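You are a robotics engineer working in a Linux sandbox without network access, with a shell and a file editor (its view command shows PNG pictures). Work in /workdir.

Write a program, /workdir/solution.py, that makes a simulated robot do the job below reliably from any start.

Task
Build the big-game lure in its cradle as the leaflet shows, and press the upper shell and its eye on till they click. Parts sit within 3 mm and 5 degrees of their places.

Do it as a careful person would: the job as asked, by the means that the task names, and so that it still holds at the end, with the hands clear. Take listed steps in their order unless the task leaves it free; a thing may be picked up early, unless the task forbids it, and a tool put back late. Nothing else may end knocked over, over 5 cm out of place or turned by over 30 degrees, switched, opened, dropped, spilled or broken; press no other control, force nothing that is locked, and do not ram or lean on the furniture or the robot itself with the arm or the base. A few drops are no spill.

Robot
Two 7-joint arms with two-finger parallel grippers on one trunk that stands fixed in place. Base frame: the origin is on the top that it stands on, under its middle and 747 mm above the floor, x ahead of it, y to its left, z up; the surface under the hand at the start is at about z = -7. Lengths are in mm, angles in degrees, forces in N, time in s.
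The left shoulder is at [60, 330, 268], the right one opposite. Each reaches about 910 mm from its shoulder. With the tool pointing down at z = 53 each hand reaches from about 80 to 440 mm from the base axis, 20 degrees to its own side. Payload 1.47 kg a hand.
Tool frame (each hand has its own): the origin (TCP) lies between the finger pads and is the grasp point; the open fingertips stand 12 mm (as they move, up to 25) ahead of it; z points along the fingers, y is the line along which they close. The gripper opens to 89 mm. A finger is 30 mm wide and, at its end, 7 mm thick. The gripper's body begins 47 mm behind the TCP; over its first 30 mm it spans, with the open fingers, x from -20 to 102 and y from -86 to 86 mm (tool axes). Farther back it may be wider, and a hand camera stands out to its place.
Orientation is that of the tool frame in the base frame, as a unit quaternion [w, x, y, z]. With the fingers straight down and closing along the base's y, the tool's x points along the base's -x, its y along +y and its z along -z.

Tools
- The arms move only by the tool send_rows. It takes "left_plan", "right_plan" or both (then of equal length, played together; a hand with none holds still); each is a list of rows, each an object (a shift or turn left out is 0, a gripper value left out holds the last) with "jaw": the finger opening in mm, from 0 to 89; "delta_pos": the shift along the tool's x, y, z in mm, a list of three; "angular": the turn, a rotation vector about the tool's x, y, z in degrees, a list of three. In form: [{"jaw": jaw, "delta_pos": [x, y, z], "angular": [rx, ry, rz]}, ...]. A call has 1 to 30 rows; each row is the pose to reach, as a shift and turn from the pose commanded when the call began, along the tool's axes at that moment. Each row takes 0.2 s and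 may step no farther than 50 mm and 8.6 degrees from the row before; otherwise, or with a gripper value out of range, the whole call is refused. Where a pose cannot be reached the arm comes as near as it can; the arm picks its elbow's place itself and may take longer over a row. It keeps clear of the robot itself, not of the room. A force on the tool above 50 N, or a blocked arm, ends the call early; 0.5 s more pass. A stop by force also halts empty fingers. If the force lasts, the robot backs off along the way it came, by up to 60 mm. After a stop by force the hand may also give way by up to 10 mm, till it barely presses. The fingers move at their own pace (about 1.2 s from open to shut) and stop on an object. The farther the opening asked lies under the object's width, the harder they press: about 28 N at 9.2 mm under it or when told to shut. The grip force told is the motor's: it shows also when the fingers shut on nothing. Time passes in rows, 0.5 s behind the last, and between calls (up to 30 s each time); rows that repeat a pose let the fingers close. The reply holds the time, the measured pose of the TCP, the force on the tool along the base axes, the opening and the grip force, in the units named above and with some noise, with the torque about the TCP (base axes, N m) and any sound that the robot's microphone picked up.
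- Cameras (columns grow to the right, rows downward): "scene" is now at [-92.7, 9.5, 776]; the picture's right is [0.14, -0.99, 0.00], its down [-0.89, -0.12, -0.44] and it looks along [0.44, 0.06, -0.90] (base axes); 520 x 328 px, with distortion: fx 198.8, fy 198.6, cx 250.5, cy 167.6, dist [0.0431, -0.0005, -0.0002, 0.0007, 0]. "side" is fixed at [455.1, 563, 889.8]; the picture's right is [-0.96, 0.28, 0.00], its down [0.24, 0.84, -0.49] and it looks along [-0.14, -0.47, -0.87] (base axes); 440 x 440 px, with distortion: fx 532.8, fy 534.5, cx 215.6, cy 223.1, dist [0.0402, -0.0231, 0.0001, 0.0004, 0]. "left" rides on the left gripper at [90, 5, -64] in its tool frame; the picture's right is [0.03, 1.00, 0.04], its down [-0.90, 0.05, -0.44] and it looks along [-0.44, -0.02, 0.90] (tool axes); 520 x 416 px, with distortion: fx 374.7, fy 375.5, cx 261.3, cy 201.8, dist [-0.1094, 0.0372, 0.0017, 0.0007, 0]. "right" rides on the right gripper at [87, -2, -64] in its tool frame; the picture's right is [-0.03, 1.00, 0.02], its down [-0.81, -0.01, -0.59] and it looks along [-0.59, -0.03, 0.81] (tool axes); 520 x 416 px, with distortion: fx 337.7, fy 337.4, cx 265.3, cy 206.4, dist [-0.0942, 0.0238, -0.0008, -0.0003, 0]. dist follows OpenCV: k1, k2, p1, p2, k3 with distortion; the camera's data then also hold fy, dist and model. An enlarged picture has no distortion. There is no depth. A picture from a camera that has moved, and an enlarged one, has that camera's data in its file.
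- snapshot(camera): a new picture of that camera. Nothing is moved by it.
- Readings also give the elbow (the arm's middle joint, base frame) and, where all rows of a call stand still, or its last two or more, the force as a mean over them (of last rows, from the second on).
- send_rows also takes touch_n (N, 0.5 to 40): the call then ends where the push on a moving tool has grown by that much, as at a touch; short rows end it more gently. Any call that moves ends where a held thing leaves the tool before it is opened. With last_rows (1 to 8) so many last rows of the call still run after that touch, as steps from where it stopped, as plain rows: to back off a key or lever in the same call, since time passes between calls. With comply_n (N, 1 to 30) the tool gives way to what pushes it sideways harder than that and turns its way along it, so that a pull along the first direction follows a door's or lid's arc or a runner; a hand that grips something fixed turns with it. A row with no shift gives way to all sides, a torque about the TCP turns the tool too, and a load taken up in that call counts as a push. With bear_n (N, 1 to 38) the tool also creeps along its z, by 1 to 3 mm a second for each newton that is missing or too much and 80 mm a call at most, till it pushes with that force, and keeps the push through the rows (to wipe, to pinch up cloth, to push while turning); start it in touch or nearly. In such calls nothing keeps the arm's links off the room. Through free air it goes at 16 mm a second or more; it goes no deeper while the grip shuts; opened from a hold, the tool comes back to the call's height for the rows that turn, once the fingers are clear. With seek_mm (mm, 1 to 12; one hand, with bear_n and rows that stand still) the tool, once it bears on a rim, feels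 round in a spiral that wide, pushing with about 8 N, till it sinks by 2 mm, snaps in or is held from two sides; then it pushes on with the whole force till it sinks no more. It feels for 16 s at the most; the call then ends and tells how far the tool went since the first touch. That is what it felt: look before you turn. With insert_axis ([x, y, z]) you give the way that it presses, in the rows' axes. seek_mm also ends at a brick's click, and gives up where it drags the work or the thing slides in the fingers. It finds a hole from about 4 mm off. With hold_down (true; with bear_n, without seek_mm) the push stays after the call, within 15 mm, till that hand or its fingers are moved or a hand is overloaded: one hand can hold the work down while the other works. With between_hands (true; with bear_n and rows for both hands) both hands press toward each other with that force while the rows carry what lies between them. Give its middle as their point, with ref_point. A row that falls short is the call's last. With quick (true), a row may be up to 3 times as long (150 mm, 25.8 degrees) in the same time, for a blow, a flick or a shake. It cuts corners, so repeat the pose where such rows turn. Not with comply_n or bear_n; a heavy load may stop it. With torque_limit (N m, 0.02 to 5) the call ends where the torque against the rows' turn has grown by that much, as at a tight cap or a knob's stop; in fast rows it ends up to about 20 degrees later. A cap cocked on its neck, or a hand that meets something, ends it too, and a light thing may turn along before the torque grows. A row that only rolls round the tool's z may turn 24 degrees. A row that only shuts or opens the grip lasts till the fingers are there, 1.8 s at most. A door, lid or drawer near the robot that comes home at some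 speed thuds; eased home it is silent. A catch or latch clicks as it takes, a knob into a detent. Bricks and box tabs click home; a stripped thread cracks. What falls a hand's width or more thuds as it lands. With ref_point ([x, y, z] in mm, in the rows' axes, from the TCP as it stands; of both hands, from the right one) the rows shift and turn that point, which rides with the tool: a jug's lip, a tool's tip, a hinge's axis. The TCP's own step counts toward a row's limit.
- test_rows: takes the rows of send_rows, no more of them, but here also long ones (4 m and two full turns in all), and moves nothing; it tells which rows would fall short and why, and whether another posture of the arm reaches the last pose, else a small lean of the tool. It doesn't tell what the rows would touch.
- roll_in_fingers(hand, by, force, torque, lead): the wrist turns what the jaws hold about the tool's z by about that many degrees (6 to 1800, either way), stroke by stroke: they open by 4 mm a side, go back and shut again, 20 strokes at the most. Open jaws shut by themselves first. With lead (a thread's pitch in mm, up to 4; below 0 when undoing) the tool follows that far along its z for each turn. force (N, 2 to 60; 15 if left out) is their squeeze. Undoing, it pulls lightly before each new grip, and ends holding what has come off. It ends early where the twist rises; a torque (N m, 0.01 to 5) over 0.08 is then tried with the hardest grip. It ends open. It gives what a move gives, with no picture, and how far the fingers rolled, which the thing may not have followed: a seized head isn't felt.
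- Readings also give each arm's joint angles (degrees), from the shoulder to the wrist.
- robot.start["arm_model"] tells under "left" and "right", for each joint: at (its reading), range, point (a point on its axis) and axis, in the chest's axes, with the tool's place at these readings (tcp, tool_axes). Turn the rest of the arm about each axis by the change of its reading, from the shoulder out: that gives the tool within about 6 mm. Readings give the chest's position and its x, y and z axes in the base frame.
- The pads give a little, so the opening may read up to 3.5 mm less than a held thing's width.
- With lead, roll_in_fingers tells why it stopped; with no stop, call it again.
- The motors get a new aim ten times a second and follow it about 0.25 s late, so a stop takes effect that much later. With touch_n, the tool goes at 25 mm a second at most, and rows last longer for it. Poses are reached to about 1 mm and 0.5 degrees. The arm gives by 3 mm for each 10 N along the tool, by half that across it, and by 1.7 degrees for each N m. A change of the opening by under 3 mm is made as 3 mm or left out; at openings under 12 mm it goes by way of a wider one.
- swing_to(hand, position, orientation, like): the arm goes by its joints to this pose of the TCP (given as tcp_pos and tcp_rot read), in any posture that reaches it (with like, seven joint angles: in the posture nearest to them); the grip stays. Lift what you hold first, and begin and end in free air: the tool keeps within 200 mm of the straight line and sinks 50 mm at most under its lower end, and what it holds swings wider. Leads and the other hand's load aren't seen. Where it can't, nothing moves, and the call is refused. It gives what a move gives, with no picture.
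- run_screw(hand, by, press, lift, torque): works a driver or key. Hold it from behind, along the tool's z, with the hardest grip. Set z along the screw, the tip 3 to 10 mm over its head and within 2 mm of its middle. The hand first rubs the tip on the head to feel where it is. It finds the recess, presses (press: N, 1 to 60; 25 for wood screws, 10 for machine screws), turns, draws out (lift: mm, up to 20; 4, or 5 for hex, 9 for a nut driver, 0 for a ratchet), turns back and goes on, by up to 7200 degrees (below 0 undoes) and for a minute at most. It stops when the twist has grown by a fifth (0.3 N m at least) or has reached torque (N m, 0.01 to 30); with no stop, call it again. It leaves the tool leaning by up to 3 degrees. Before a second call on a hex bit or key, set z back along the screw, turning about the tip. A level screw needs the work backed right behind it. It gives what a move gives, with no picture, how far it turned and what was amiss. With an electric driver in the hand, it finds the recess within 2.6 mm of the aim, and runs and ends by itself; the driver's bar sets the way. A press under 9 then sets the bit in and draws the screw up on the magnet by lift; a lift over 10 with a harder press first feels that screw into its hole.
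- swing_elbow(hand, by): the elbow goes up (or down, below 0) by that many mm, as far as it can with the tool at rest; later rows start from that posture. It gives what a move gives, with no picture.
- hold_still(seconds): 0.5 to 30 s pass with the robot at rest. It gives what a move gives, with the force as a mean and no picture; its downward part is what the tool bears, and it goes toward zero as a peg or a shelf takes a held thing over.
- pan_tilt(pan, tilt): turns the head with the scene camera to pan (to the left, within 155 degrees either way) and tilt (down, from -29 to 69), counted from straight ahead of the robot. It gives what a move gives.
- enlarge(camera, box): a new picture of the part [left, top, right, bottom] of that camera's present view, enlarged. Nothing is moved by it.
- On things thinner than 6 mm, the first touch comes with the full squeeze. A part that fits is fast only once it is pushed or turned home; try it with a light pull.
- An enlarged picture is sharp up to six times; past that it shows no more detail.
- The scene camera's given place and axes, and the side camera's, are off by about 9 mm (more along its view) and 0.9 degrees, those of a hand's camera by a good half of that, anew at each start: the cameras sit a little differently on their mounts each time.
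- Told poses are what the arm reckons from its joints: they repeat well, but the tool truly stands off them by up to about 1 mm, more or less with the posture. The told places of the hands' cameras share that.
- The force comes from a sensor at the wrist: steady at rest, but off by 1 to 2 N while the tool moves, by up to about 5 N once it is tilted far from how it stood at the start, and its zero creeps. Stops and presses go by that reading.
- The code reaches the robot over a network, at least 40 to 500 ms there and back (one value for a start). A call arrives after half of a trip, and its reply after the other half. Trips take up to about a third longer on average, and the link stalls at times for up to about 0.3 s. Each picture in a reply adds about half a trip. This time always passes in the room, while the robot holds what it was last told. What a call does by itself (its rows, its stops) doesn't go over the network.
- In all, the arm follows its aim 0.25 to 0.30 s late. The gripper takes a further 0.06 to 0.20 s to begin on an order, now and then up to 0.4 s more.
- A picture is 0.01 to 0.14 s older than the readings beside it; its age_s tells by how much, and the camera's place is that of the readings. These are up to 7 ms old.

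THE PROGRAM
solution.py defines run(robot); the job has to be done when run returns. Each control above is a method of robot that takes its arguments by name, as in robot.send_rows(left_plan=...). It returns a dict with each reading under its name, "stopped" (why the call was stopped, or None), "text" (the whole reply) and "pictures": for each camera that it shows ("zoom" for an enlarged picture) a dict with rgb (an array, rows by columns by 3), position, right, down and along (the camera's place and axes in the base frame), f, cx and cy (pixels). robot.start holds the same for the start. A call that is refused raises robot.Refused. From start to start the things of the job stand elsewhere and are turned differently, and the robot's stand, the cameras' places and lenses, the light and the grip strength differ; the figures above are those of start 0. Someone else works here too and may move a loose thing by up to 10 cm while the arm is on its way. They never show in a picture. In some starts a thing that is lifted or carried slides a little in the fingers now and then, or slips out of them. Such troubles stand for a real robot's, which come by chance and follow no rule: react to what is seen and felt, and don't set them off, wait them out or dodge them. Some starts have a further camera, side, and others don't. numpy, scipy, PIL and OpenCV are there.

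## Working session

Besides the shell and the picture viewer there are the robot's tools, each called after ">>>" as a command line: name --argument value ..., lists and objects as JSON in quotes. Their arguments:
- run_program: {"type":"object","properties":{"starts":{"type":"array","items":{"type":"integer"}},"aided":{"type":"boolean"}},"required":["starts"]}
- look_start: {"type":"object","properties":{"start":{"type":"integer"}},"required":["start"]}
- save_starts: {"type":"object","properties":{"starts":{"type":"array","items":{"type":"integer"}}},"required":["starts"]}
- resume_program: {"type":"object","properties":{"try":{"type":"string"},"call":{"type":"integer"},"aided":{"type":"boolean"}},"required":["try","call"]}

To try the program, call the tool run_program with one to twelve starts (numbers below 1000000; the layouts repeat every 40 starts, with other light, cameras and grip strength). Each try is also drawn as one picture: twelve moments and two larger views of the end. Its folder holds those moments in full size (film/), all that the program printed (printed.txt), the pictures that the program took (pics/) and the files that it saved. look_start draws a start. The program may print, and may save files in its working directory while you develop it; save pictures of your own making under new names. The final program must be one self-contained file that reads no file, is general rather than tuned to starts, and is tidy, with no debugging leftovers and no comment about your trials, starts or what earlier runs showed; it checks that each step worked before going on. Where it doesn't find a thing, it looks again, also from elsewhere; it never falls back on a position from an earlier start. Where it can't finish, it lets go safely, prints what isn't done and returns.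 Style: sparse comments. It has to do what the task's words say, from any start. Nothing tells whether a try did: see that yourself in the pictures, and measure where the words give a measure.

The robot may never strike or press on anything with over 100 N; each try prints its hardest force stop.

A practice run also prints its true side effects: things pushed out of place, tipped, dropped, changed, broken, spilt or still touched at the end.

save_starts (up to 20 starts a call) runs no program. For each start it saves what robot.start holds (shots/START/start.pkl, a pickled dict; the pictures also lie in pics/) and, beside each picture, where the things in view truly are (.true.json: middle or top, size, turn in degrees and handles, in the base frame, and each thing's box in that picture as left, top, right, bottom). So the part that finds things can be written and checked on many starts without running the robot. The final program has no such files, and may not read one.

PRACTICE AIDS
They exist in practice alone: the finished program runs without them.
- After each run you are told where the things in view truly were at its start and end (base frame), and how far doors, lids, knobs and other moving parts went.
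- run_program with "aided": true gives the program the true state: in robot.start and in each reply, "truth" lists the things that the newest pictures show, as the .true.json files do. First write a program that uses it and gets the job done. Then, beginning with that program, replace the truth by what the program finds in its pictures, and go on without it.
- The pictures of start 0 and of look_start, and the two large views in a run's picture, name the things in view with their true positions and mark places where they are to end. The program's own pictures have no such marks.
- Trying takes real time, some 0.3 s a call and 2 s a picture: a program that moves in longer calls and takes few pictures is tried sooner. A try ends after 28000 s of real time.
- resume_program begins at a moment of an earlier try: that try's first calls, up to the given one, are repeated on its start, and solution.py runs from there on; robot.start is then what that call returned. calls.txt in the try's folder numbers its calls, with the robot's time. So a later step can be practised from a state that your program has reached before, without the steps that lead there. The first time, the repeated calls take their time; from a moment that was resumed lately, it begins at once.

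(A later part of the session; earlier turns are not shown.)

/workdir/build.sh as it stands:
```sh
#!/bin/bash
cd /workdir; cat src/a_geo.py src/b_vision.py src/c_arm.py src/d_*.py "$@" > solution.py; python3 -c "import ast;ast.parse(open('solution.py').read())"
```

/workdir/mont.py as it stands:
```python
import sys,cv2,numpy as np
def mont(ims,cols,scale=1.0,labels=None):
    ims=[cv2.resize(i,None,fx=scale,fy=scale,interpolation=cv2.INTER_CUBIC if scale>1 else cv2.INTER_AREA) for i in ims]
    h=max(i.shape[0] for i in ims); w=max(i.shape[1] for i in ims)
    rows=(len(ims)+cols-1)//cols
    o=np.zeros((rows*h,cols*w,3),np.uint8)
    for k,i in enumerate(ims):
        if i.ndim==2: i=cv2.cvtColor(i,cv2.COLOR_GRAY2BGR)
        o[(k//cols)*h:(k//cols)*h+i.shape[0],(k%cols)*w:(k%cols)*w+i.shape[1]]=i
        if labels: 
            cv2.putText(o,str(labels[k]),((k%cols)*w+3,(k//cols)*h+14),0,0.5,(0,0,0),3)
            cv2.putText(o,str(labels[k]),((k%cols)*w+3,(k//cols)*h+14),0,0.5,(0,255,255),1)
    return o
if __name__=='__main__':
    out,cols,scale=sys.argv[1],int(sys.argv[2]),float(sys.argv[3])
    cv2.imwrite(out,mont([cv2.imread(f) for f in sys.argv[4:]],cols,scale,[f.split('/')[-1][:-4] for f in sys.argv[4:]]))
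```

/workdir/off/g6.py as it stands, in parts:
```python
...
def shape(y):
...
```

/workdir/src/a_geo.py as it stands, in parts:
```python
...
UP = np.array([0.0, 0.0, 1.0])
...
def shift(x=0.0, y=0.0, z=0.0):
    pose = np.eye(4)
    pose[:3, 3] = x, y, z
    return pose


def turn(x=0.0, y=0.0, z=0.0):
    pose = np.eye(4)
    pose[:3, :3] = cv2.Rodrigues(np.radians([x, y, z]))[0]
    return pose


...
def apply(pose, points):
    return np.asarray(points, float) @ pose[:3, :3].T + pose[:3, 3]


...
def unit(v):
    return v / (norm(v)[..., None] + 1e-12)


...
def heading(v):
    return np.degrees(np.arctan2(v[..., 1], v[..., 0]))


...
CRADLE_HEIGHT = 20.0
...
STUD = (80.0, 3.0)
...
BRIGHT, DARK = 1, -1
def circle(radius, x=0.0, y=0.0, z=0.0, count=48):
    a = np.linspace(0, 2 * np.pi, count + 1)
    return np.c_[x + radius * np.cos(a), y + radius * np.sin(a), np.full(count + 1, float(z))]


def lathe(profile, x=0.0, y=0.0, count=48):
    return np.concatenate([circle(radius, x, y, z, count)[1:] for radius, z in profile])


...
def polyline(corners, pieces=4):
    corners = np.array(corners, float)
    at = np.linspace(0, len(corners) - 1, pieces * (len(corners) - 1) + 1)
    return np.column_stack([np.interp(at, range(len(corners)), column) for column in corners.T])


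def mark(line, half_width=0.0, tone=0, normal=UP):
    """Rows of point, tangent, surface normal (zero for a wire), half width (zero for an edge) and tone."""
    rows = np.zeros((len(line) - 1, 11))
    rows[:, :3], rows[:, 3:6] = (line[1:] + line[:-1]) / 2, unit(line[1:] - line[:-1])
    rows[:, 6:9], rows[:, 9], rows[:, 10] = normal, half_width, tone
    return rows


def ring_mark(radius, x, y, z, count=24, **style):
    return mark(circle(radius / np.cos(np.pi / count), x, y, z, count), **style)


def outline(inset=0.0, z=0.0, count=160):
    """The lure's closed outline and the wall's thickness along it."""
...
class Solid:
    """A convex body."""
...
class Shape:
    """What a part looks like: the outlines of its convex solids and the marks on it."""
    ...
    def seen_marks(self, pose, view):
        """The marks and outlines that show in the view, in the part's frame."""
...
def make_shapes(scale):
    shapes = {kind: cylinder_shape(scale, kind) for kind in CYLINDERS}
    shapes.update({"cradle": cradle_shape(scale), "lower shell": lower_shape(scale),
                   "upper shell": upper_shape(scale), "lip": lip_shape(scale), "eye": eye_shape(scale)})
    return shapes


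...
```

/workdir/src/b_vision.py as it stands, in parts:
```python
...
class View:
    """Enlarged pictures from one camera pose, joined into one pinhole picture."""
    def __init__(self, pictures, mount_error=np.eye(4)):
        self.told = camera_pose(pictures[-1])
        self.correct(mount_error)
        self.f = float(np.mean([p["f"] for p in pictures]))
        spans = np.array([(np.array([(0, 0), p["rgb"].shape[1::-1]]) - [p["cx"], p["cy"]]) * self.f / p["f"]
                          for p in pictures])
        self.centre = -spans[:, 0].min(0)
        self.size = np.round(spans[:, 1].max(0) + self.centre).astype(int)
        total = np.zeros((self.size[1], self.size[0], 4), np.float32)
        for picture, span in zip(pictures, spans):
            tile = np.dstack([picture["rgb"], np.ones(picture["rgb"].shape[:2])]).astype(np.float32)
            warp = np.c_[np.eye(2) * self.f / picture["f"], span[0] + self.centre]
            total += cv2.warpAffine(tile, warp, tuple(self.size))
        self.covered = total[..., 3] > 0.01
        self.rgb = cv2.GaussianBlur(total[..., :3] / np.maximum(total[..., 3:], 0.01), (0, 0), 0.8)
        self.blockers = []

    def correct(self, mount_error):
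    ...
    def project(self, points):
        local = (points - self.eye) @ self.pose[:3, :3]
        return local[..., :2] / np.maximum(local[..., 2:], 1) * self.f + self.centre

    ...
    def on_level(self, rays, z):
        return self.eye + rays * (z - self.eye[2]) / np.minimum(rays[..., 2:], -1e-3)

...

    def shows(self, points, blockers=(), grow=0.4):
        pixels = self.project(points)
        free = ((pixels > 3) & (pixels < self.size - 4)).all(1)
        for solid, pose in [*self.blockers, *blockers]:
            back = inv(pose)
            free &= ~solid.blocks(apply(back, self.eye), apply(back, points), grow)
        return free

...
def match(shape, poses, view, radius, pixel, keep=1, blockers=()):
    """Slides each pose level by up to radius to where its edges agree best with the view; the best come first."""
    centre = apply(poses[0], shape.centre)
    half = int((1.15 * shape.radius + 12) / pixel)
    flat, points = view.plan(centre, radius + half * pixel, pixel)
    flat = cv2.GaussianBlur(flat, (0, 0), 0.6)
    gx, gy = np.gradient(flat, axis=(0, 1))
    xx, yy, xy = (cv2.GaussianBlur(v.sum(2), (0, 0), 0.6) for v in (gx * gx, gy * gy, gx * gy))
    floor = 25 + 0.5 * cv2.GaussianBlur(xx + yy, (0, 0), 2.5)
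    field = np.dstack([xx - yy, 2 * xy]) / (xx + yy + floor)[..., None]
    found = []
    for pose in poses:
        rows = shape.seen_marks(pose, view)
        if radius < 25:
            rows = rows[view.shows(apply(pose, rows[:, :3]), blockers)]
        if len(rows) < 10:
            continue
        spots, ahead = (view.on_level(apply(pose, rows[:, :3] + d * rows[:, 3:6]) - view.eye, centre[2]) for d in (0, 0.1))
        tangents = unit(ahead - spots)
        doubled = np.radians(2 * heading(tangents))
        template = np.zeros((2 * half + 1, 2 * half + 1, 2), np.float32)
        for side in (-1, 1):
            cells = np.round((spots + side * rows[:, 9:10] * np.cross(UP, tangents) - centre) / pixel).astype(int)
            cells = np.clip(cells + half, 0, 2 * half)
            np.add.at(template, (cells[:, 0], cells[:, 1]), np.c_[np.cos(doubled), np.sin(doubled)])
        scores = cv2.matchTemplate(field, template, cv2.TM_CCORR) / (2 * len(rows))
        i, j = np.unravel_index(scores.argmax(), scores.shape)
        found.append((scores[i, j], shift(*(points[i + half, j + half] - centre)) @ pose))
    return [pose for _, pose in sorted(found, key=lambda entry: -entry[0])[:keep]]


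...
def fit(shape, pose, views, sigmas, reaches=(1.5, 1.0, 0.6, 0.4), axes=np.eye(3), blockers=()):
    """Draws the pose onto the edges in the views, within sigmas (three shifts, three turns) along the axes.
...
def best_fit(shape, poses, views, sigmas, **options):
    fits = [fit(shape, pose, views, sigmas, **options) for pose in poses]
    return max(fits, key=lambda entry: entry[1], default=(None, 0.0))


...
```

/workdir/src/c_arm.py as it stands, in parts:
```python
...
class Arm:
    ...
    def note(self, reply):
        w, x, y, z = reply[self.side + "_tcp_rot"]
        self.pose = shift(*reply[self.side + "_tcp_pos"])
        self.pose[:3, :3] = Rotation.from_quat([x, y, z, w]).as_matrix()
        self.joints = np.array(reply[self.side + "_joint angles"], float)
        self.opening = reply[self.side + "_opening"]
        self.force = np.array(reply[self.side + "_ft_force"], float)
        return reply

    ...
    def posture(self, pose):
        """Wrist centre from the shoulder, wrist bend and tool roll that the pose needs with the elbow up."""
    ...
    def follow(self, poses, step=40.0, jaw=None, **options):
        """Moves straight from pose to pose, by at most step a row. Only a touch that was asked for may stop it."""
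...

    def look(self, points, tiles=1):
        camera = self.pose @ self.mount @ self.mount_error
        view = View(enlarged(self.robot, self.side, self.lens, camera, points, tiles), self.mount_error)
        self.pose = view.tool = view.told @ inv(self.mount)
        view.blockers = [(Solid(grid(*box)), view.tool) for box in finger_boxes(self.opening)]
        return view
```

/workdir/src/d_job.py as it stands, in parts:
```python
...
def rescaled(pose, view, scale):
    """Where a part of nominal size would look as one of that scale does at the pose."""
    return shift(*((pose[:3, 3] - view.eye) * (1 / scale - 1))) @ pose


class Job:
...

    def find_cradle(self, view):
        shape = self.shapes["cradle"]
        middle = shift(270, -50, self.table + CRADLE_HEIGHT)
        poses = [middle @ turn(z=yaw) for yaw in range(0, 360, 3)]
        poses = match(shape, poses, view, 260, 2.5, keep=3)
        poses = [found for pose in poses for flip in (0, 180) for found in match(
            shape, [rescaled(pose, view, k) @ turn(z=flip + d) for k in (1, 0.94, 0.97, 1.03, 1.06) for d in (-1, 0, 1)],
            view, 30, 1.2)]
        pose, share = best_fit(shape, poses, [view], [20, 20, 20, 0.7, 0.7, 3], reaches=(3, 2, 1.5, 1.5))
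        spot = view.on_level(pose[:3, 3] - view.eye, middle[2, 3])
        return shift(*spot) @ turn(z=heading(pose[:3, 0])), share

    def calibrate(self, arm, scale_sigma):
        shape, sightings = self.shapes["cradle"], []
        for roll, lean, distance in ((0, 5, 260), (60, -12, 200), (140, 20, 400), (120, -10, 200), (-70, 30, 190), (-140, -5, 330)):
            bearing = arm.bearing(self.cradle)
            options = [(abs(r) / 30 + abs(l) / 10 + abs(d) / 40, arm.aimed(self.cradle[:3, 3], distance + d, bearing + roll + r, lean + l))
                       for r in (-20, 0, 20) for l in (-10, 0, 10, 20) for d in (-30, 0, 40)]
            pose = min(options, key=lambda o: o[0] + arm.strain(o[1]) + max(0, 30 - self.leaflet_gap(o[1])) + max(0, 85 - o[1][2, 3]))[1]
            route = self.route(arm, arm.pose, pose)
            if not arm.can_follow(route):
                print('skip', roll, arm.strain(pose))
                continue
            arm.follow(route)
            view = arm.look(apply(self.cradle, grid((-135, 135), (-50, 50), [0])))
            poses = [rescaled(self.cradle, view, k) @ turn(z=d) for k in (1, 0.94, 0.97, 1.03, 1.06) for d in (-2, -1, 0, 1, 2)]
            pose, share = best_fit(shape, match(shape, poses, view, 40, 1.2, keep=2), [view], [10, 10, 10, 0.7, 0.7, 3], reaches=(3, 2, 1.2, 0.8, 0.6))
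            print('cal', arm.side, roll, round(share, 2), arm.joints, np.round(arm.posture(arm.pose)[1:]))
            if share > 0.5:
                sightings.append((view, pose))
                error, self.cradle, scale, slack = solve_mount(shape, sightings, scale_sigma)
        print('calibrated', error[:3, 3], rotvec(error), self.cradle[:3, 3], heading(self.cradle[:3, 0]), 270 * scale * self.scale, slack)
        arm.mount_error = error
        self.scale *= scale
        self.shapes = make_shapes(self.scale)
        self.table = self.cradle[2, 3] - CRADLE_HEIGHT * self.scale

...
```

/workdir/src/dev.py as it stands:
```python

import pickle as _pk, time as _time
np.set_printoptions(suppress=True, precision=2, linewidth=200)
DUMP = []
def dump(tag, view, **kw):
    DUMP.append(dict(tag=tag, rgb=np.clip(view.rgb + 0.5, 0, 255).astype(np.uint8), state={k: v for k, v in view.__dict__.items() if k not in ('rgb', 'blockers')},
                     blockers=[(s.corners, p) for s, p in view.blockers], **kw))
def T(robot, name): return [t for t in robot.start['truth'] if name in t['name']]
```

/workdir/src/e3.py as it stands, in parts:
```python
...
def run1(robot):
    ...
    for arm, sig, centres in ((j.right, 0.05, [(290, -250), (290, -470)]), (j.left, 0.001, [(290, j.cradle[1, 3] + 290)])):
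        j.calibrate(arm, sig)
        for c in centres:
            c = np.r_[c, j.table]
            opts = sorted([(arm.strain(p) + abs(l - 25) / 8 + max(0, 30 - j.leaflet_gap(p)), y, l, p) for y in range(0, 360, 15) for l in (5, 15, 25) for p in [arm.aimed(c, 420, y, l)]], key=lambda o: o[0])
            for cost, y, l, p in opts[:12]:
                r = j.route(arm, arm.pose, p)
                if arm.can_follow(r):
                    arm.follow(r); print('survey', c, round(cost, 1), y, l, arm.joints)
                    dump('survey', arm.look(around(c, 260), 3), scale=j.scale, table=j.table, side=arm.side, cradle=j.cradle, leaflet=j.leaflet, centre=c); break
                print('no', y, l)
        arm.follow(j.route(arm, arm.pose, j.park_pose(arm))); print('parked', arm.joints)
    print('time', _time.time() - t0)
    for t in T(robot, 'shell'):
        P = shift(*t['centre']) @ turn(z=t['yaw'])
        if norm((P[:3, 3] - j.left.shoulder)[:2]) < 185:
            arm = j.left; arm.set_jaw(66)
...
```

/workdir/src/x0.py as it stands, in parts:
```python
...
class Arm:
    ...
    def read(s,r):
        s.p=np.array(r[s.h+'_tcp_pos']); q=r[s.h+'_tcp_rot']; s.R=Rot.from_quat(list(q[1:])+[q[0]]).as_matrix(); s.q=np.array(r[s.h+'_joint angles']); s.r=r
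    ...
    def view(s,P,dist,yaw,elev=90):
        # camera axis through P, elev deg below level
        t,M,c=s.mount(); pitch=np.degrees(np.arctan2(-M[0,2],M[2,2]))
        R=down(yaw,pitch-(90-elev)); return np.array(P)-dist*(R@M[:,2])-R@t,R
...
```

```bash
cd /workdir && cat > off/lib.py <<'E'
import sys, pickle, json, glob, time
sys.path.insert(0, '/workdir')
import numpy as np, cv2
from mont import mont
src = ''.join(open(f).read() for f in ['/workdir/src/a_geo.py', '/workdir/src/b_vision.py', '/workdir/src/c_arm.py'] + sorted(glob.glob('/workdir/src/d_*.py')))
open('/tmp/_all.py', 'w').write(src)
exec(compile(src, '/tmp/_all.py', 'exec'))
np.set_printoptions(suppress=True, precision=2, linewidth=200)
def undump(d):
    v = View.__new__(View); v.__dict__.update(d['state']); v.rgb = d['rgb'].astype(np.float32)
    v.blockers = [(Solid(c), p) for c, p in d['blockers']]
    return v
def load(run):
    return pickle.load(open(glob.glob(f'/workdir/runs/{run}*/dump.pkl')[0], 'rb'))
def bgr(rgb, gain=None):
    if gain is None: gain = 1.0
    return np.ascontiguousarray(np.clip(rgb[..., ::-1] * gain, 0, 255).astype(np.uint8))
def draw(im, view, shape, pose, colour=(0, 0, 255), k=1):
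    rows = shape.seen_marks(pose, view)
    for p in view.project(apply(pose, rows[:, :3])):
        cv2.circle(im, tuple(np.round((p * k + (k - 1) / 2) * 16).astype(int)), 10, colour, -1, cv2.LINE_AA, 4)
def truth(start):
    return json.load(open(f'/workdir/shots/{start % 40}/pics/000_scene.true.json'))
E
cat > /tmp/a.py <<'E'
exec(open('/workdir/off/lib.py').read())
D = load('007')
print([(d['tag'], d['rgb'].shape) for d in D])
cv2.imwrite('v/a.png', mont([bgr(d['rgb']) for d in D], 1))
print(truth(22))
E
python3 /tmp/a.py | cut -c1-1500
```

```text
[('scene', (629, 1001, 3)), ('leaflet', (628, 1000, 3))]
{'time_s': 0.0, 'things': [{'name': 'lure cradle', 'centre': [259.0, 30.0, 13.0], 'size': [265.0, 123.0, 31.0], 'yaw': -169.0, 'tilt': 0, 'foot_top_z': [-3.0, 28.0], 'box': [242, 135, 294, 221]}, {'name': 'lower lure shell', 'centre': [189.0, 291.0, 18.0], 'size': [206.0, 54.0, 25.0], 'yaw': 98.0, 'tilt': 0, 'foot_top_z': [6.0, 31.0], 'box': [145, 183, 212, 202]}, {'name': 'brass weight', 'centre': [276.0, -379.0, 10.0], 'size': [13.0, 13.0, 25.0], 'yaw': -103.0, 'tilt': 0, 'foot_top_z': [-3.0, 23.0]}, {'name': 'brass weight', 'centre': [253.0, -238.0, 10.0], 'size': [13.0, 13.0, 25.0], 'yaw': -16.0, 'tilt': 0, 'foot_top_z': [-3.0, 23.0], 'box': [351, 177, 357, 184]}, {'name': 'brass weight', 'centre': [304.0, -180.0, 19.0], 'size': [13.0, 13.0, 25.0], 'yaw': 162.0, 'tilt': 0, 'foot_top_z': [7.0, 32.0], 'box': [332, 159, 338, 167]}, {'name': 'lure rattle', 'centre': [429.0, -300.0, 19.0], 'size': [16.0, 16.0, 25.0], 'yaw': 176.0, 'tilt': 0, 'foot_top_z': [7.0, 32.0], 'box': [364, 128, 371, 135]}, {'name': 'lure rattle', 'centre': [241.0, -175.0, 10.0], 'size': [16.0, 16.0, 25.0], 'yaw': 146.0, 'tilt': 0, 'foot_top_z': [-3.0, 23.0], 'box': [331, 179, 337, 186]}, {'name':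 'hook hanger', 'centre': [380.0, -206.0, 18.0], 'size': [31.0, 11.0, 23.0], 'yaw': -76.0, 'tilt': 0, 'foot_top_z': [6.0, 30.0], 'box': [335, 140, 345, 146]}, {'name': 'hook hanger', 'centre': [287.0, -234.0, 18.0], 'size': [31.0, 11.0, 23.0], 'yaw': 5.0, 'tilt': 0, 'foot_top_z': [6.0, 30.0], 'box': [350, 164, 
```

View /workdir/v/a.png

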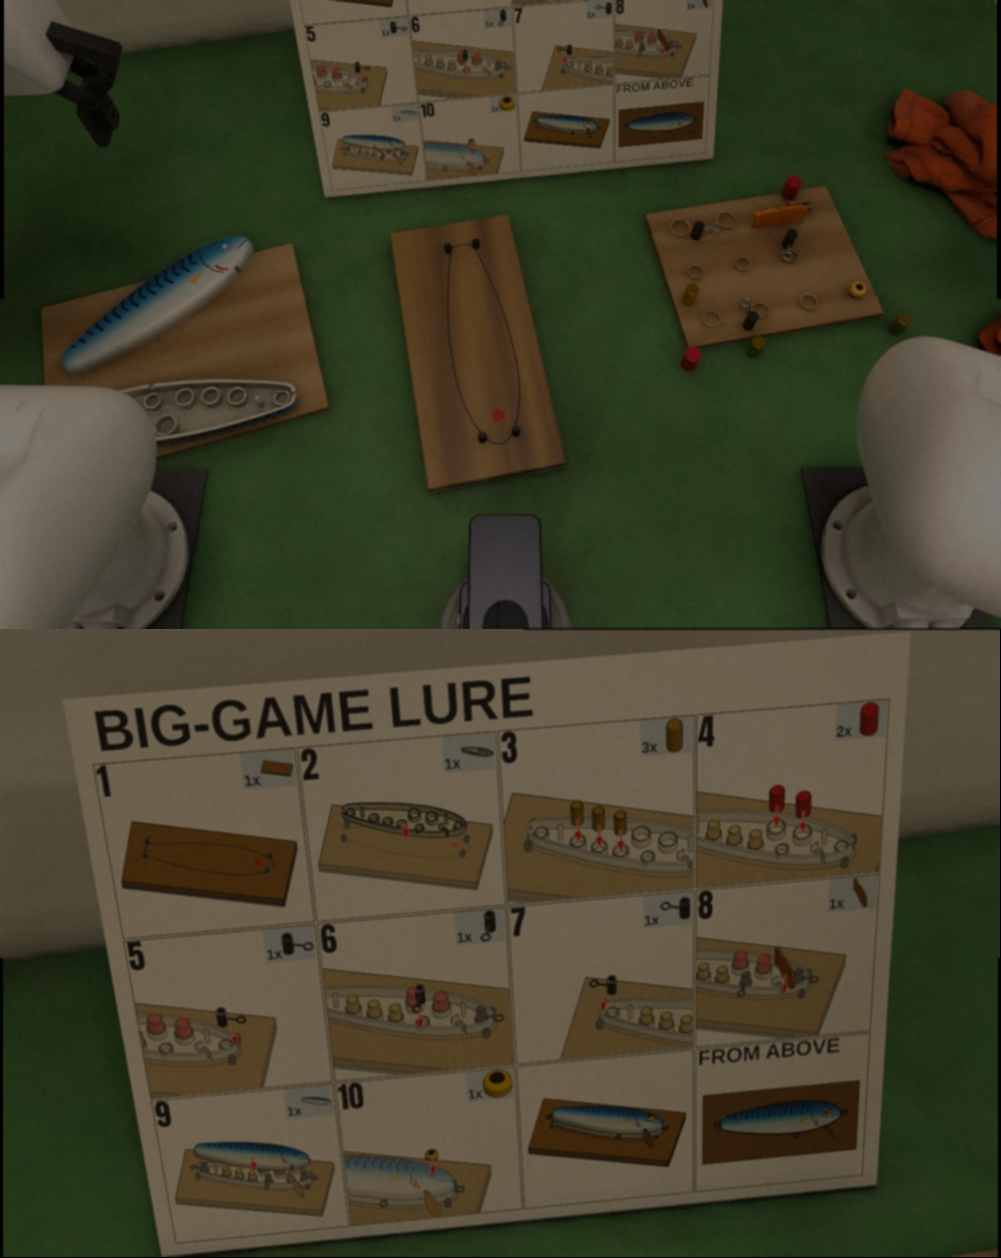

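```bash
cd /workdir && cat > /tmp/a.py <<'E'
exec(open('/workdir/off/lib.py').read())
D = load('007')
v = undump(D[0])
print(np.percentile(v.rgb.max(2), [30,50,70,90]))
S = make_shapes(1.0)
board = mark(polyline([(135, 53.9, 0), (-135, 53.9, 0), (-135, -71.1, 0), (135, -71.1, 0), (135, 53.9, 0)], 30))
spots = [(x, side * y) for x, y in ((99.7, 15.3), (-102.6, 14.35)) for side in (-1, 1)]
pegs = [lathe([(4, 0), (4, 7.3), (1.8, 11.3)], x, y, 24) for x, y in spots]
B = Shape(1.0, pegs, [mark(outline(-1.95)[0], 0.7, DARK), ring_mark(6, *STUD, 0), board])
r0 = v.rgb.copy()
for gain in (1, 2):
  v.rgb = r0 * gain
  for nm, sh in (('plain', S['cradle']), ('board', B)):
    for px in (2.5, 1.8):
        t = time.time()
        P = match(sh, [shift(270, -50, 15) @ turn(z=y) for y in range(0, 360, 3)], v, 260, px, keep=4)
        print(gain, nm, px, [(p[:2, 3].round().tolist(), round(heading(p[:3, 0]))) for p in P], time.time() - t)
# noise levels
for s in range(0, 40, 2):
    st = pickle.load(open(f'shots/{s}/start.pkl', 'rb'))
    o = []
    for c in ('scene', 'left', 'right'):
        im = st['pictures'][c]['rgb'].astype(np.float32)
        g = cv2.GaussianBlur(im, (0, 0), 0.8)
        o.append((int(np.percentile(im.max(2), 50)), int(np.percentile(im.max(2), 85)), round(float(np.median(np.abs(im - g))), 2), round(float(np.median(np.abs(np.diff(g, axis=0)))), 2)))
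    print(s, o)
E
python3 /tmp/a.py
```

```text
[ 53.  60.  77. 104.]
1 plain 2.5 [([482.0, -182.0], -165), ([470.0, -188.0], -171), ([480.0, -180.0], 9), ([482.0, -180.0], -168)] 0.6762058734893799
1 plain 1.8 [([482.0, -185.0], -168), ([461.0, -190.0], 15), ([459.0, -183.0], 9), ([463.0, -189.0], 18)] 1.0374577045440674
1 board 2.5 [([498.0, -115.0], -9), ([498.0, -125.0], -3), ([490.0, -122.0], 18), ([488.0, -130.0], 9)] 0.8147315979003906
1 board 1.8 [([504.0, -115.0], -3), ([459.0, 78.0], -165), ([457.0, 92.0], -177), ([491.0, -124.0], -12)] 1.285651445388794
2 plain 2.5 [([482.0, -180.0], -165), ([470.0, -188.0], -171), ([480.0, -180.0], 9), ([458.0, -190.0], -168)] 0.7147550582885742
2 plain 1.8 [([457.0, -189.0], -168), ([461.0, -189.0], 18), ([459.0, -190.0], -165), ([461.0, -190.0], 15)] 1.1086173057556152
2 board 2.5 [([498.0, -115.0], -9), ([458.0, 78.0], -165), ([498.0, -125.0], -3), ([508.0, -112.0], -6)] 0.8465921878814697
2 board 1.8 [([457.0, 92.0], -177), ([459.0, 89.0], -174), ([459.0, 78.0], -165), ([472.0, 81.0], 6)] 1.2650811672210693
0 [(147, 216, 0.57, 0.71), (144, 194, 0.9, 0.76), (129, 188, 0.9, 0.78)]
2 [(139, 191, 0.53, 0.76), (107, 166, 1.24, 0.92), (116, 179, 0.62, 0.56)]
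4 [(139, 201, 0.54, 0.71), (124, 178, 0.68, 0.54), (97, 173, 0.51, 0.51)]
6 [(123, 203, 0.74, 0.99), (108, 176, 1.14, 0.92), (101, 155, 0.49, 0.52)]
8 [(162, 219, 1.22, 1.24), (126, 175, 0.53, 0.66), (104, 166, 0.89, 0.79)]
10 [(104, 185, 0.59, 0.83), (122, 175, 0.76, 0.64), (138, 177, 0.53, 0.59)]
12 [(94, 173, 0.77, 0.84), (147, 209, 0.66, 0.63), (109, 181, 1.09, 1.01)]
14 [(125, 179, 0.5, 0.87), (123, 169, 0.47, 0.53), (119, 145, 0.43, 0.45)]
16 [(139, 216, 0.51, 0.89), (146, 210, 1.19, 0.96), (138, 179, 0.67, 0.65)]
18 [(109, 169, 1.2, 1.18), (115, 162, 0.86, 0.68), (119, 167, 0.55, 0.58)]
20 [(148, 212, 0.68, 0.81), (171, 230, 1.04, 0.84), (98, 157, 1.04, 0.89)]
22 [(67, 94, 0.82, 0.74), (166, 221, 1.17, 1.0), (158, 213, 0.74, 0.72)]
24 [(138, 180, 0.55, 0.72), (165, 229, 0.57, 0.55), (133, 213, 0.57, 0.62)]
26 [(118, 177, 1.19, 1.23), (111, 173, 0.81, 0.69), (105, 180, 1.06, 0.88)]
28 [(174, 242, 1.31, 1.22), (139, 204, 0.55, 0.57), (124, 175, 0.7, 0.63)]
30 [(149, 200, 1.05, 0.98), (137, 195, 0.52, 0.52), (112, 182, 1.2, 1.01)]
32 [(149, 205, 0.61, 0.82), (117, 161, 0.94, 0.76), (116, 186, 0.45, 0.5)]
34 [(153, 199, 0.63, 0.82), (119, 177, 0.6, 0.52), (103, 170, 0.7, 0.69)]
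36 [(131, 190, 0.78, 0.93), (146, 201, 1.35, 1.0), (129, 187, 0.68, 0.64)]
38 [(162, 214, 1.02, 1.05), (102, 163, 0.67, 0.54), (117, 226, 0.54, 0.54)]
```

```bash
cd /workdir && python3 - <<'E'
s=open('src/b_vision.py').read()
s=s.replace("""        self.covered = total[..., 3] > 0.01
        self.rgb = cv2.GaussianBlur(total[..., :3] / np.maximum(total[..., 3:], 0.01), (0, 0), 0.8)
""","""        self.rgb = cv2.GaussianBlur(total[..., :3] / np.maximum(total[..., 3:], 0.01), (0, 0), 0.8)
        self.rgb *= np.clip(180 / (np.percentile(self.rgb[::4, ::4].max(2), 85) + 1), 1, 2)
""")
s=s.replace("""    field = np.dstack([xx - yy, 2 * xy]) / (xx + yy + floor)[..., None]
""","""    field = np.dstack([xx - yy, 2 * xy]) / (xx + yy + floor)[..., None]
    field[~view.frames(points)] = 0
    field -= cv2.GaussianBlur(field, (0, 0), 5)
""")
s=s.replace("""    def shows(self, points, blockers=(), grow=0.4):
        pixels = self.project(points)
        free = ((pixels > 3) & (pixels < self.size - 4)).all(1)
""","""    def frames(self, points):
        pixels = self.project(points)
        return ((pixels > 5) & (pixels < self.size - 6)).all(-1)

    def shows(self, points, blockers=(), grow=0.4):
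        free = self.frames(points)
""")
open('src/b_vision.py','w').write(s)
E
python3 /tmp/a.py | head -9
```

```text
[ 53.  60.  77. 104.]
1 plain 2.5 [([522.0, -160.0], -84), ([520.0, -148.0], -81), ([252.0, 2.0], -171), ([520.0, -125.0], -87)] 0.6927285194396973
1 plain 1.8 [([520.0, -118.0], -87), ([520.0, -145.0], -84), ([518.0, -145.0], -81), ([250.0, 24.0], -168)] 1.1299161911010742
1 board 2.5 [([520.0, -142.0], 93), ([262.0, 55.0], 9), ([250.0, 0.0], -171), ([248.0, 2.0], -174)] 0.8192226886749268
1 board 1.8 [([520.0, -144.0], -84), ([481.0, -59.0], 96), ([245.0, 27.0], -171), ([263.0, 29.0], -168)] 1.3050599098205566
2 plain 2.5 [([250.0, 0.0], -171), ([522.0, -160.0], -84), ([250.0, 2.0], -174), ([520.0, -148.0], -81)] 0.7232882976531982
2 plain 1.8 [([250.0, 0.0], -174), ([252.0, 0.0], -171), ([250.0, 24.0], -168), ([520.0, -118.0], -87)] 1.0629820823669434
2 board 2.5 [([262.0, 55.0], 9), ([250.0, 0.0], -171), ([520.0, -142.0], 93), ([308.0, 58.0], 12)] 0.8482632637023926
2 board 1.8 [([261.0, 54.0], 9), ([245.0, 26.0], -171), ([245.0, 24.0], -168), ([248.0, 0.0], -174)] 1.2816317081451416
```

```bash
cd /workdir && python3 - <<'E'
s=open('src/d_job.py').read()
a=s.index("    def find_cradle"); b=s.index("    def calibrate")
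s=s[:a]+'''    def find_cradle(self, view):
        shape = self.shapes["cradle"]
        middle = shift(250, -50, self.table + CRADLE_HEIGHT)
        poses = []
        for size in (0.91, 0.94, 0.97, 1, 1.03, 1.06, 1.09):
            turned = [rescaled(middle, view, size) @ turn(z=yaw) for yaw in range(0, 360, 2)]
            poses += match(shape, turned, view, 240, 2.2, keep=4)
        pose, share = best_fit(shape, poses, [view], [20, 20, 20, 0.7, 0.7, 3], reaches=(4, 3, 2, 1.5, 1.5))
        spot = view.on_level(pose[:3, 3] - view.eye, middle[2, 3])
        return shift(*spot) @ turn(z=heading(pose[:3, 0])), share

'''+s[b:]
open('src/d_job.py','w').write(s)
E
cat > /tmp/a.py <<'E'
exec(open('/workdir/off/lib.py').read())
D = load('007')
v = undump(D[0]); v.rgb *= 1.9
j = Job.__new__(Job); j.shapes = make_shapes(1.0); j.table = -5
t=time.time(); p, s = j.find_cradle(v); print(p[:3,3], heading(p[:3,0]), s, time.time()-t)
E
python3 /tmp/a.py; nproc; free -g
```

```text
[496.52  81.46  15.  ] 85.93894683493335 0.2244120072872373 8.143798828125
2
               total        used        free      shared  buff/cache   available
Mem:               3           0           3           0           0           3
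Swap:              0           0           0
```

```bash
cd /workdir && cat > /tmp/a.py <<'E'
exec(open('/workdir/off/lib.py').read())
D = load('007')
v = undump(D[0]); v.rgb *= 1.9
S = make_shapes(1.0); sh = S['cradle']
P = shift(250, 12, 15) @ turn(z=-169)
im = cv2.resize(bgr(v.rgb), None, fx=3, fy=3, interpolation=cv2.INTER_CUBIC)
draw(im, v, sh, P, (255, 0, 0), 3)
Q, s = fit(sh, P, [v], [20, 20, 20, 0.7, 0.7, 3], reaches=(12, 8, 6, 4, 3, 2, 1.5, 1.5)); print(Q[:3, 3], s)
Q, s = fit(sh, P, [v], [100, 100, 200, 0.7, 0.7, 3], reaches=(12, 8, 6, 4, 3, 2, 1.5, 1.5)); print(Q[:3, 3], s)
draw(im, v, sh, Q, (0, 0, 255), 3)
print(v.eye, v.f, v.centre, v.pose[:3, :3])
cv2.imwrite('v/a.png', im[600:1500, 1100:1800])
E
python3 /tmp/a.py; ls runs/007_start22/pics | head; cat runs/007_start22/pics/00[1-4]*json | tr -d ' \n' | cut -c1-1800
```

```text
[261.61  20.34   5.42] 0.9443375848569797
[261.68  20.35   5.25] 0.9440310512263921
[-86.9   0.  780.5] 876.45 [500.18 248.25] [[ 0.   -0.87  0.5 ]
 [-1.   -0.    0.  ]
 [ 0.   -0.5  -0.87]]
000_left.json
000_left.png
000_right.json
000_right.png
000_scene.json
000_scene.png
000_side.json
000_side.png
008_scene.json
008_scene.pngcat: 'runs/007_start22/pics/00[1-4]*json': No such file or directory
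```

View /workdir/v/a.png

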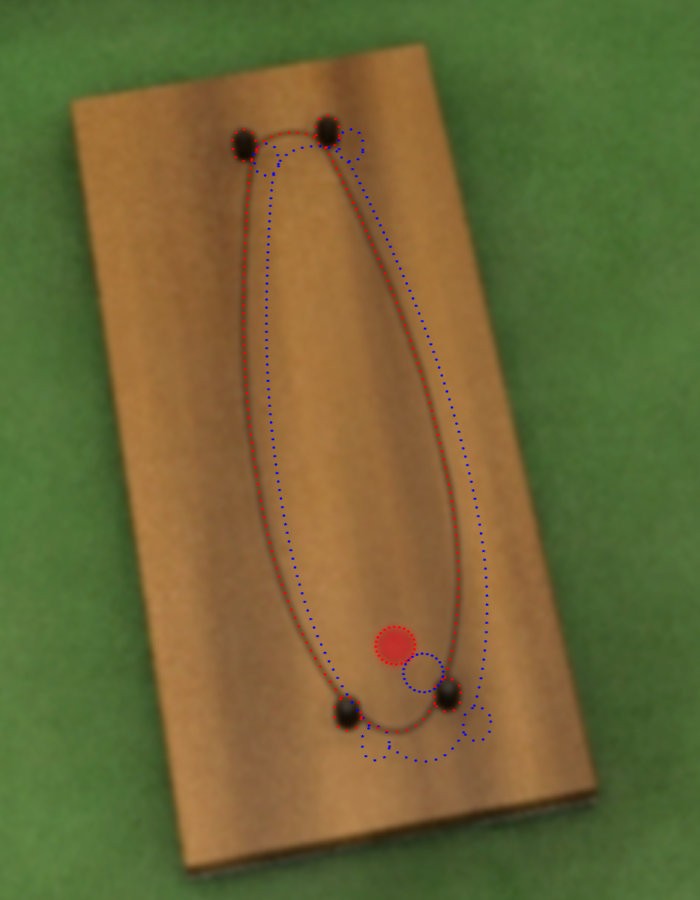

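```bash
cd /workdir && python3 - <<'E'
s=open('src/b_vision.py').read()
s=s.replace("""        tangents = unit(ahead - spots)
        doubled = np.radians(2 * heading(tangents))
""","""        normals = np.cross(UP, unit(ahead - spots))
        doubled = np.radians(2 * heading(normals))
""").replace("side * rows[:, 9:10] * np.cross(UP, tangents) - centre","side * rows[:, 9:10] * normals - centre")
open('src/b_vision.py','w').write(s)
s=open('src/d_job.py').read()
s=s.replace("(0.91, 0.94, 0.97, 1, 1.03, 1.06, 1.09)","(0.93, 0.965, 1, 1.035, 1.07)").replace("range(0, 360, 2)]\n            poses += match(shape, turned, view, 240, 2.2, keep=4)","range(0, 360, 2)]\n            poses += match(shape, turned, view, 240, 2.2, keep=3)").replace("reaches=(4, 3, 2, 1.5, 1.5))","reaches=(8, 6, 4, 3, 2, 1.5))")
open('src/d_job.py','w').write(s)
E
cat > /tmp/a.py <<'E'
exec(open('/workdir/off/lib.py').read())
D = load('007')
v = undump(D[0]); v.rgb *= 1.9
j = Job.__new__(Job); j.shapes = make_shapes(1.0); j.table = -5
t=time.time(); p, s = j.find_cradle(v); print(p[:3,3], heading(p[:3,0]), s, time.time()-t)
P = match(j.shapes['cradle'], [shift(270, -50, 15) @ turn(z=y) for y in range(0, 360, 3)], v, 260, 2.5, keep=6)
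print([(p[:2, 3].round().tolist(), round(heading(p[:3, 0]))) for p in P])
E
python3 /tmp/a.py
python3 - <<'E'
s=open('/workdir/src/d_job.py').read()
s=s.replace("""            arm.follow(route)
            view = arm.look(apply(self.cradle""","""            arm.follow(route)
            arm.raise_elbow()
            view = arm.look(apply(self.cradle""")
open('/workdir/src/d_job.py','w').write(s)
s=open('/workdir/src/c_arm.py').read()
s=s.replace("""        self.opening = reply""","""        self.elbow = np.array(reply[self.side + "_elbow"], float)
        self.opening = reply""")
s=s.replace("""    def look(self""","""    def raise_elbow(self):
        across = unit(np.cross(UP, self.posture(self.pose)[0]))
        if abs((self.elbow - self.shoulder) @ across) > 50:
            before = (self.elbow - self.shoulder) @ across, self.joints, self.pose
            r = self.note(self.robot.swing_elbow(hand=self.side, by=200))
            print('elbow', before[:2], (self.elbow - self.shoulder) @ across, self.joints, (self.pose - before[2])[:3, 3], r['t'], r['text'][:150].split('\\n')[0])

    def look(self""")
open('/workdir/src/c_arm.py','w').write(s)
s=open('/workdir/src/e3.py').read()
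s=s.replace("arm.follow(r); print('survey'","arm.follow(r); arm.raise_elbow(); print('survey'")
open('/workdir/src/e3.py','w').write(s)
E
./build.sh src/dev.py src/e3.py
```

```text
[257.3   20.09  15.  ] -169.10223437284245 0.9447883157392841 5.716280221939087
[([260.0, 18.0], -171), ([258.0, 18.0], -168), ([260.0, 15.0], -174), ([432.0, -192.0], 93), ([235.0, 12.0], 12), ([455.0, 82.0], -78)]
```

>>> run_program --starts '[22,35]' --aided true

```text
start 22: the program ran to its end; ended at 126 s after 117 calls; force stops 0; side effects: none; picture: runs/008_start22/film.png
truly, at the start (base frame, mm): lure cradle middle [259.0, 30.0, 13.0], turned -169.0 degrees; lower lure shell middle [189.0, 291.0, 18.0], turned 98.0 degrees; brass weight middle [276.0, -379.0, 10.0], turned -103.0 degrees; brass weight middle [253.0, -238.0, 10.0], turned -16.0 degrees; brass weight middle [304.0, -180.0, 19.0], turned 162.0 degrees; lure rattle middle [429.0, -300.0, 19.0], turned 176.0 degrees; lure rattle middle [241.0, -175.0, 10.0], turned 146.0 degrees; hook hanger middle [380.0, -206.0, 18.0], turned -76.0 degrees; hook hanger middle [287.0, -234.0, 18.0], turned 5.0 degrees; hook hanger middle [358.0, -285.0, 18.0], turned 165.0 degrees; diving lip middle [391.0, -281.0, 23.0], turned -85.0 degrees; upper lure shell middle [301.0, 333.0, 16.0], turned -48.0 degrees; lure eye middle [310.0, -344.0, 19.0], turned -80.0 degrees; lure leaflet middle [552.0, -8.0, 130.0], turned -83.0 degrees; orange t-shirt middle [465.0, -523.0, 29.0], its own corners (two of the hem, then the upper outer ends) [[484.0, -600.0, -2.0], [462.0, -531.0, -2.0], [552.0, -457.0, -2.0], [399.0, -591.0, -2.0]], the middle of its top edge [471.0, -437.0, 2.0], 21% lying open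; lure fittings board middle [348.0, -259.0, 7.0], turned -80.0 degrees
truly, at the end (base frame, mm): lure cradle middle [259.0, 30.0, 13.0], turned -169.0 degrees; lower lure shell middle [189.0, 291.0, 18.0], turned 98.0 degrees; brass weight middle [276.0, -379.0, 10.0], turned -103.0 degrees; brass weight middle [253.0, -238.0, 10.0], turned -16.0 degrees; brass weight middle [304.0, -180.0, 19.0], turned 162.0 degrees; lure rattle middle [429.0, -300.0, 19.0], turned 176.0 degrees; lure rattle middle [241.0, -175.0, 10.0], turned 146.0 degrees; hook hanger middle [380.0, -206.0, 18.0], turned -76.0 degrees; hook hanger middle [287.0, -234.0, 18.0], turned 5.0 degrees; hook hanger middle [358.0, -285.0, 18.0], turned 165.0 degrees; diving lip middle [391.0, -281.0, 23.0], turned -85.0 degrees; upper lure shell middle [301.0, 333.0, 16.0], turned -48.0 degrees; lure eye middle [310.0, -344.0, 19.0], turned -80.0 degrees; lure body board middle [248.0, 307.0, 2.0], turned -73.0 degrees; folded orange t-shirt middle [191.0, -562.0, 28.0], turned -78.0 degrees; orange t-shirt middle [465.0, -523.0, 29.0], its own corners (two of the hem, then the upper outer ends) [[484.0, -600.0, -2.0], [462.0, -531.0, -2.0], [552.0, -457.0, -2.0], [399.0, -591.0, -2.0]], the middle of its top edge [471.0, -437.0, 2.0], 21% lying open
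,    2.3,   40. , -116.1])) 13.510800647083629 [  55.1  -12.7   11.7  148.4   -9.9   40.5 -106.9] [0.3 0.  0. ] 45.4 t: 45.4
cal right 120 0.93 [  55.1  -12.7   11.7  148.4   -9.9   40.5 -106.9] [ 41. 104.]
skip -70 0.0
skip -140 0.0
calibrated [-0.98 -3.55 -0.04] [0.16 0.4  0.24] [259.78  22.72  17.4 ] -169.1757928373804 264.20970057737895 0.13218257041799733
no 0 25
elbow (np.float64(231.4649665963554), array([  9.2, -81.2,  12.4, 156.6,  12.8,  79.1,  -0.5])) 141.48207137706834 [ 31.7 -78.2   3.4 156.9  -4.4  77.4  18.3] [ 0.   0.  -0.2] 55.7 t: 55.7
survey [ 290.   -250.     -2.17] 0.0 15 25 [ 31.7 -78.2   3.4 156.9  -4.4  77.4  18.3]
elbow (np.float64(-269.63842307864894), array([ 12.3, -85.4, -24.2, 153.5, -25.9,  84.4,   0.9])) -96.11881164628717 [-32.4 -72.5  -7.3 155.1   7.7  77.1 -36.4] [ 0.2  0.5 -1. ] 66.9 t: 66.9
survey [ 290.   -470.     -2.17] 0.0 0 25 [-32.4 -72.5  -7.3 155.1   7.7  77.1 -36.4]
parked [-30.7 -44.3   5.6 143.2   4.3  81.1 -27.4]
cal left 0 0.95 [ 26.7 -17.9  27.5 141.6  11.1  50.  -10.6] [49. -2.]
cal left 60 0.93 [ 17.4  -4.4  29.8 138.1  14.1  54.6  40.4] [54. 42.]
elbow (np.float64(-85.53162883021177), array([  0.6, -20.5,  55.5, 110.8,   2.5,  95.7, 135.5])) -72.79506651305829 [  5.8 -18.1  51.9 110.8   0.5  95.6 137.7] [ 0.1  0.1 -0.3] 89.4 t: 89.4
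cal left 140 0.96 [  5.8 -18.1  51.9 110.8   0.5  95.6 137.7] [ 97. 150.]
elbow (np.float64(-54.37695850911214), array([ 19. , -20.5,  31.1, 153.4,  28.9,  44.4,  91. ])) -54.37695850911214 [ 19.  -20.5  31.1 153.5  28.9  44.4  91. ] [-0.1 -0.1 -0.1] 94.4 t: 94.4
cal left 120 0.95 [ 19.  -20.5  31.1 153.5  28.9  44.4  91. ] [ 41. 102.]
skip -70 0.0
skip -140 0.0
calibrated [-1.76 -2.41 -0.57] [-0.18  0.08 -0.1 ] [260.39  22.39  16.54] -169.22705419304856 264.237039045866 0.11464639139291832
elbow (np.float64(120.1043449993708), array([ 21.7, -82.6,  -8.3, 157.8, -16. ,  81. ,  17.9])) 73.67389996341437 [ 12.4 -81.6  -4.9 158.3  -9.3  79.   10.3] [ 0.1  0.1 -0.3] 101.6 t: 101.6
survey [290.   310.09  -3.04] 0.0 0 25 [ 12.4 -81.6  -4.9 158.3  -9.3  79.   10.3]
parked [ 14.1 -49.3  -9.4 145.3  -7.4  83.7   8.7]
time 90.61630082130432
probe 0 -20 ['no/108', 'post/77', 'OK/21', 'OK/0', 'OK/2']
probe 0 10 ['no/94', 'no/97', 'no/41', 'OK/3', 'OK/2']
probe 0 40 ['no/71', 'no/109', 'no/65', 'no/14', 'no/1']
probe 180 -20 ['OK/9', 'post/77', 'no/113', 'no/82', 'no/22']
probe 180 10 ['OK/24', 'no/97', 'no/109', 'no/57', 'no/9']
probe 180 40 ['no/45', 'no/109', 'no/89', 'no/34', 'no/2']

start 35: the program ran to its end; ended at 69 s after 81 calls; force stops 0; side effects: none; picture: runs/008_start35/film.png
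truly, at the start (base frame, mm): lure cradle middle [258.0, -1.0, 16.0], turned -41.0 degrees; lower lure shell middle [307.0, 252.0, 21.0], turned -77.0 degrees; brass weight middle [330.0, -223.0, 16.0], turned 115.0 degrees; brass weight middle [383.0, -210.0, 22.0], turned 103.0 degrees; brass weight middle [259.0, -341.0, 22.0], turned 143.0 degrees; lure rattle middle [402.0, -297.0, 7.0], turned 84.0 degrees; lure rattle middle [399.0, -266.0, 8.0], turned 78.0 degrees; hook hanger middle [285.0, -167.0, 21.0], turned 86.0 degrees; hook hanger middle [383.0, -237.0, 21.0], turned 30.0 degrees; hook hanger middle [238.0, -258.0, 21.0], turned -147.0 degrees; diving lip middle [330.0, -314.0, 26.0], turned -96.0 degrees; upper lure shell middle [383.0, 275.0, 19.0], turned 86.0 degrees; lure eye middle [235.0, -328.0, 21.0], turned -99.0 degrees; lure leaflet middle [602.0, 72.0, 132.0], turned -93.0 degrees; lure fittings board middle [299.0, -265.0, 10.0], turned -99.0 degrees; orange t-shirt middle [333.0, -554.0, 31.0], its own corners (two of the hem, then the upper outer ends) [[330.0, -633.0, 1.0], [328.0, -561.0, 0.0], [436.0, -515.0, 0.0], [251.0, -601.0, 0.0]], the middle of its top edge [364.0, -473.0, 4.0], 21% lying open
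truly, at the end (base frame, mm): lure cradle middle [258.0, -1.0, 16.0], turned -41.0 degrees; lower lure shell middle [307.0, 252.0, 21.0], turned -77.0 degrees; brass weight middle [330.0, -223.0, 16.0], turned 115.0 degrees; brass weight middle [383.0, -210.0, 22.0], turned 103.0 degrees; brass weight middle [259.0, -341.0, 22.0], turned 143.0 degrees; lure rattle middle [402.0, -297.0, 7.0], turned 84.0 degrees; lure rattle middle [399.0, -266.0, 8.0], turned 78.0 degrees; hook hanger middle [285.0, -167.0, 21.0], turned 86.0 degrees; hook hanger middle [383.0, -237.0, 21.0], turned 30.0 degrees; hook hanger middle [238.0, -258.0, 21.0], turned -147.0 degrees; diving lip middle [330.0, -314.0, 26.0], turned -96.0 degrees; upper lure shell middle [383.0, 275.0, 19.0], turned 86.0 degrees; lure eye middle [235.0, -328.0, 21.0], turned -99.0 degrees; orange t-shirt middle [333.0, -554.0, 31.0], its own corners (two of the hem, then the upper outer ends) [[330.0, -633.0, 1.0], [328.0, -561.0, 0.0], [436.0, -515.0, 0.0], [251.0, -601.0, 0.0]], the middle of its top edge [364.0, -473.0, 4.0], 21% lying open; lure body board middle [359.0, 270.0, 3.0], turned -77.0 degrees; lure fittings board middle [299.0, -265.0, 10.0], turned -99.0 degrees
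[  0.1 -48.6  -0.2 145.6  -0.1  83.1   0.1] [-20.9 -44.2  -1.2 143.4  -0.8  80.8 -21.8]
cradle [256.18  16.78  15.  ] -41.525380912061664 0.9616983532024131 true [263.64   5.49  20.  ] -41.0 284.0
leaflet [507.58  79.67  -5.  ] -4.0 0.6 [(array([506.13,  77.02, 132.  ]), -3.0)]
elbow (np.float64(54.23061894270953), array([  3.2, -12.7,  57.5, 134. ,  14.2,  48.7,  -8.8])) 19.12890753199023 [ 33.5  -7.8  28.3 134.4   4.7  47.6  -1.6] [ 0.2 -0.5  0. ] 24.4 t: 24.4
cal right 0 0.95 [ 33.5  -7.8  28.3 134.4   4.7  47.6  -1.6] [47. -2.]
cal right 60 0.92 [ 37.3   3.   31.6 128.7 -12.7  57.  -42.5] [57. 44.]
cal right 140 0.96 [  43.4   -8.5    7.   109.7   11.1   95.7 -149.1] [ 96. 148.]
cal right 120 0.93 [  41.8  -14.    25.3  150.7   -5.6   38.5 -108.1] [ 40. 101.]
skip -70 0.0
skip -140 0.0
calibrated [2.5  4.48 0.73] [ 0.06 -0.46 -0.31] [263.5    5.22  18.79] -41.353085452485665 284.2560685542612 0.1851745813277314
elbow (np.float64(203.34385005796204), array([ -4.7, -76.2,  21.7, 155.1,  19.6,  74.8,   4.8])) 80.33758892464189 [ 22.5 -69.4   8.  155.9  -3.4  71.1  27.6] [ 0.  -0.6 -0.2] 41.1 t: 41.1
survey [ 290.   -250.     -2.26] 0.0 0 25 [ 22.5 -69.4   8.  155.9  -3.4  71.1  27.6]
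elbow (np.float64(-238.7616575884478), array([ 10.5, -78.5, -26.8, 153.5, -26.2,  77. ,  -1.3])) -99.09652300848434 [-22.5 -67.6 -11.1 155.    1.6  70.  -29. ] [0.2 0.7 0.2] 46.1 t: 46.1
survey [ 290.   -470.     -2.26] 0.0 0 25 [-22.5 -67.6 -11.1 155.    1.6  70.  -29. ]
parked [-20.5 -44.2  -1.5 143.5  -1.   80.6 -21.3]
cal left 0 0.96 [ 25.8 -10.9  33.5 136.6   7.7  47.6  -4.2] [47.  2.]
cal left 60 0.92 [ 18.6   3.2  31.  131.5   9.6  53.8  45.7] [54. 44.]
cal left 140 0.95 [  8.3 -10.8  47.2 108.   -5.5  93.7 136.6] [ 95. 143.]
cal left 120 0.94 [ 17.1 -11.8  31.5 148.1  23.5  41.2  92.4] [39. 99.]
skip -70 0.0
skip -140 0.0
calibrated [-1.74 -4.45  1.18] [0.07 0.35 0.39] [263.59   5.32  20.43] -41.062251990422816 284.1052951464157 0.2658466116086376
survey [290.   306.78  -0.62] 0.0 0 25 [ 22.9 -74.2  -2.  157.5 -11.4  73.5  23. ]
parked [ 21.9 -50.8 -14.6 145.3 -11.5  84.3  13.8]
time 67.11549615859985
```

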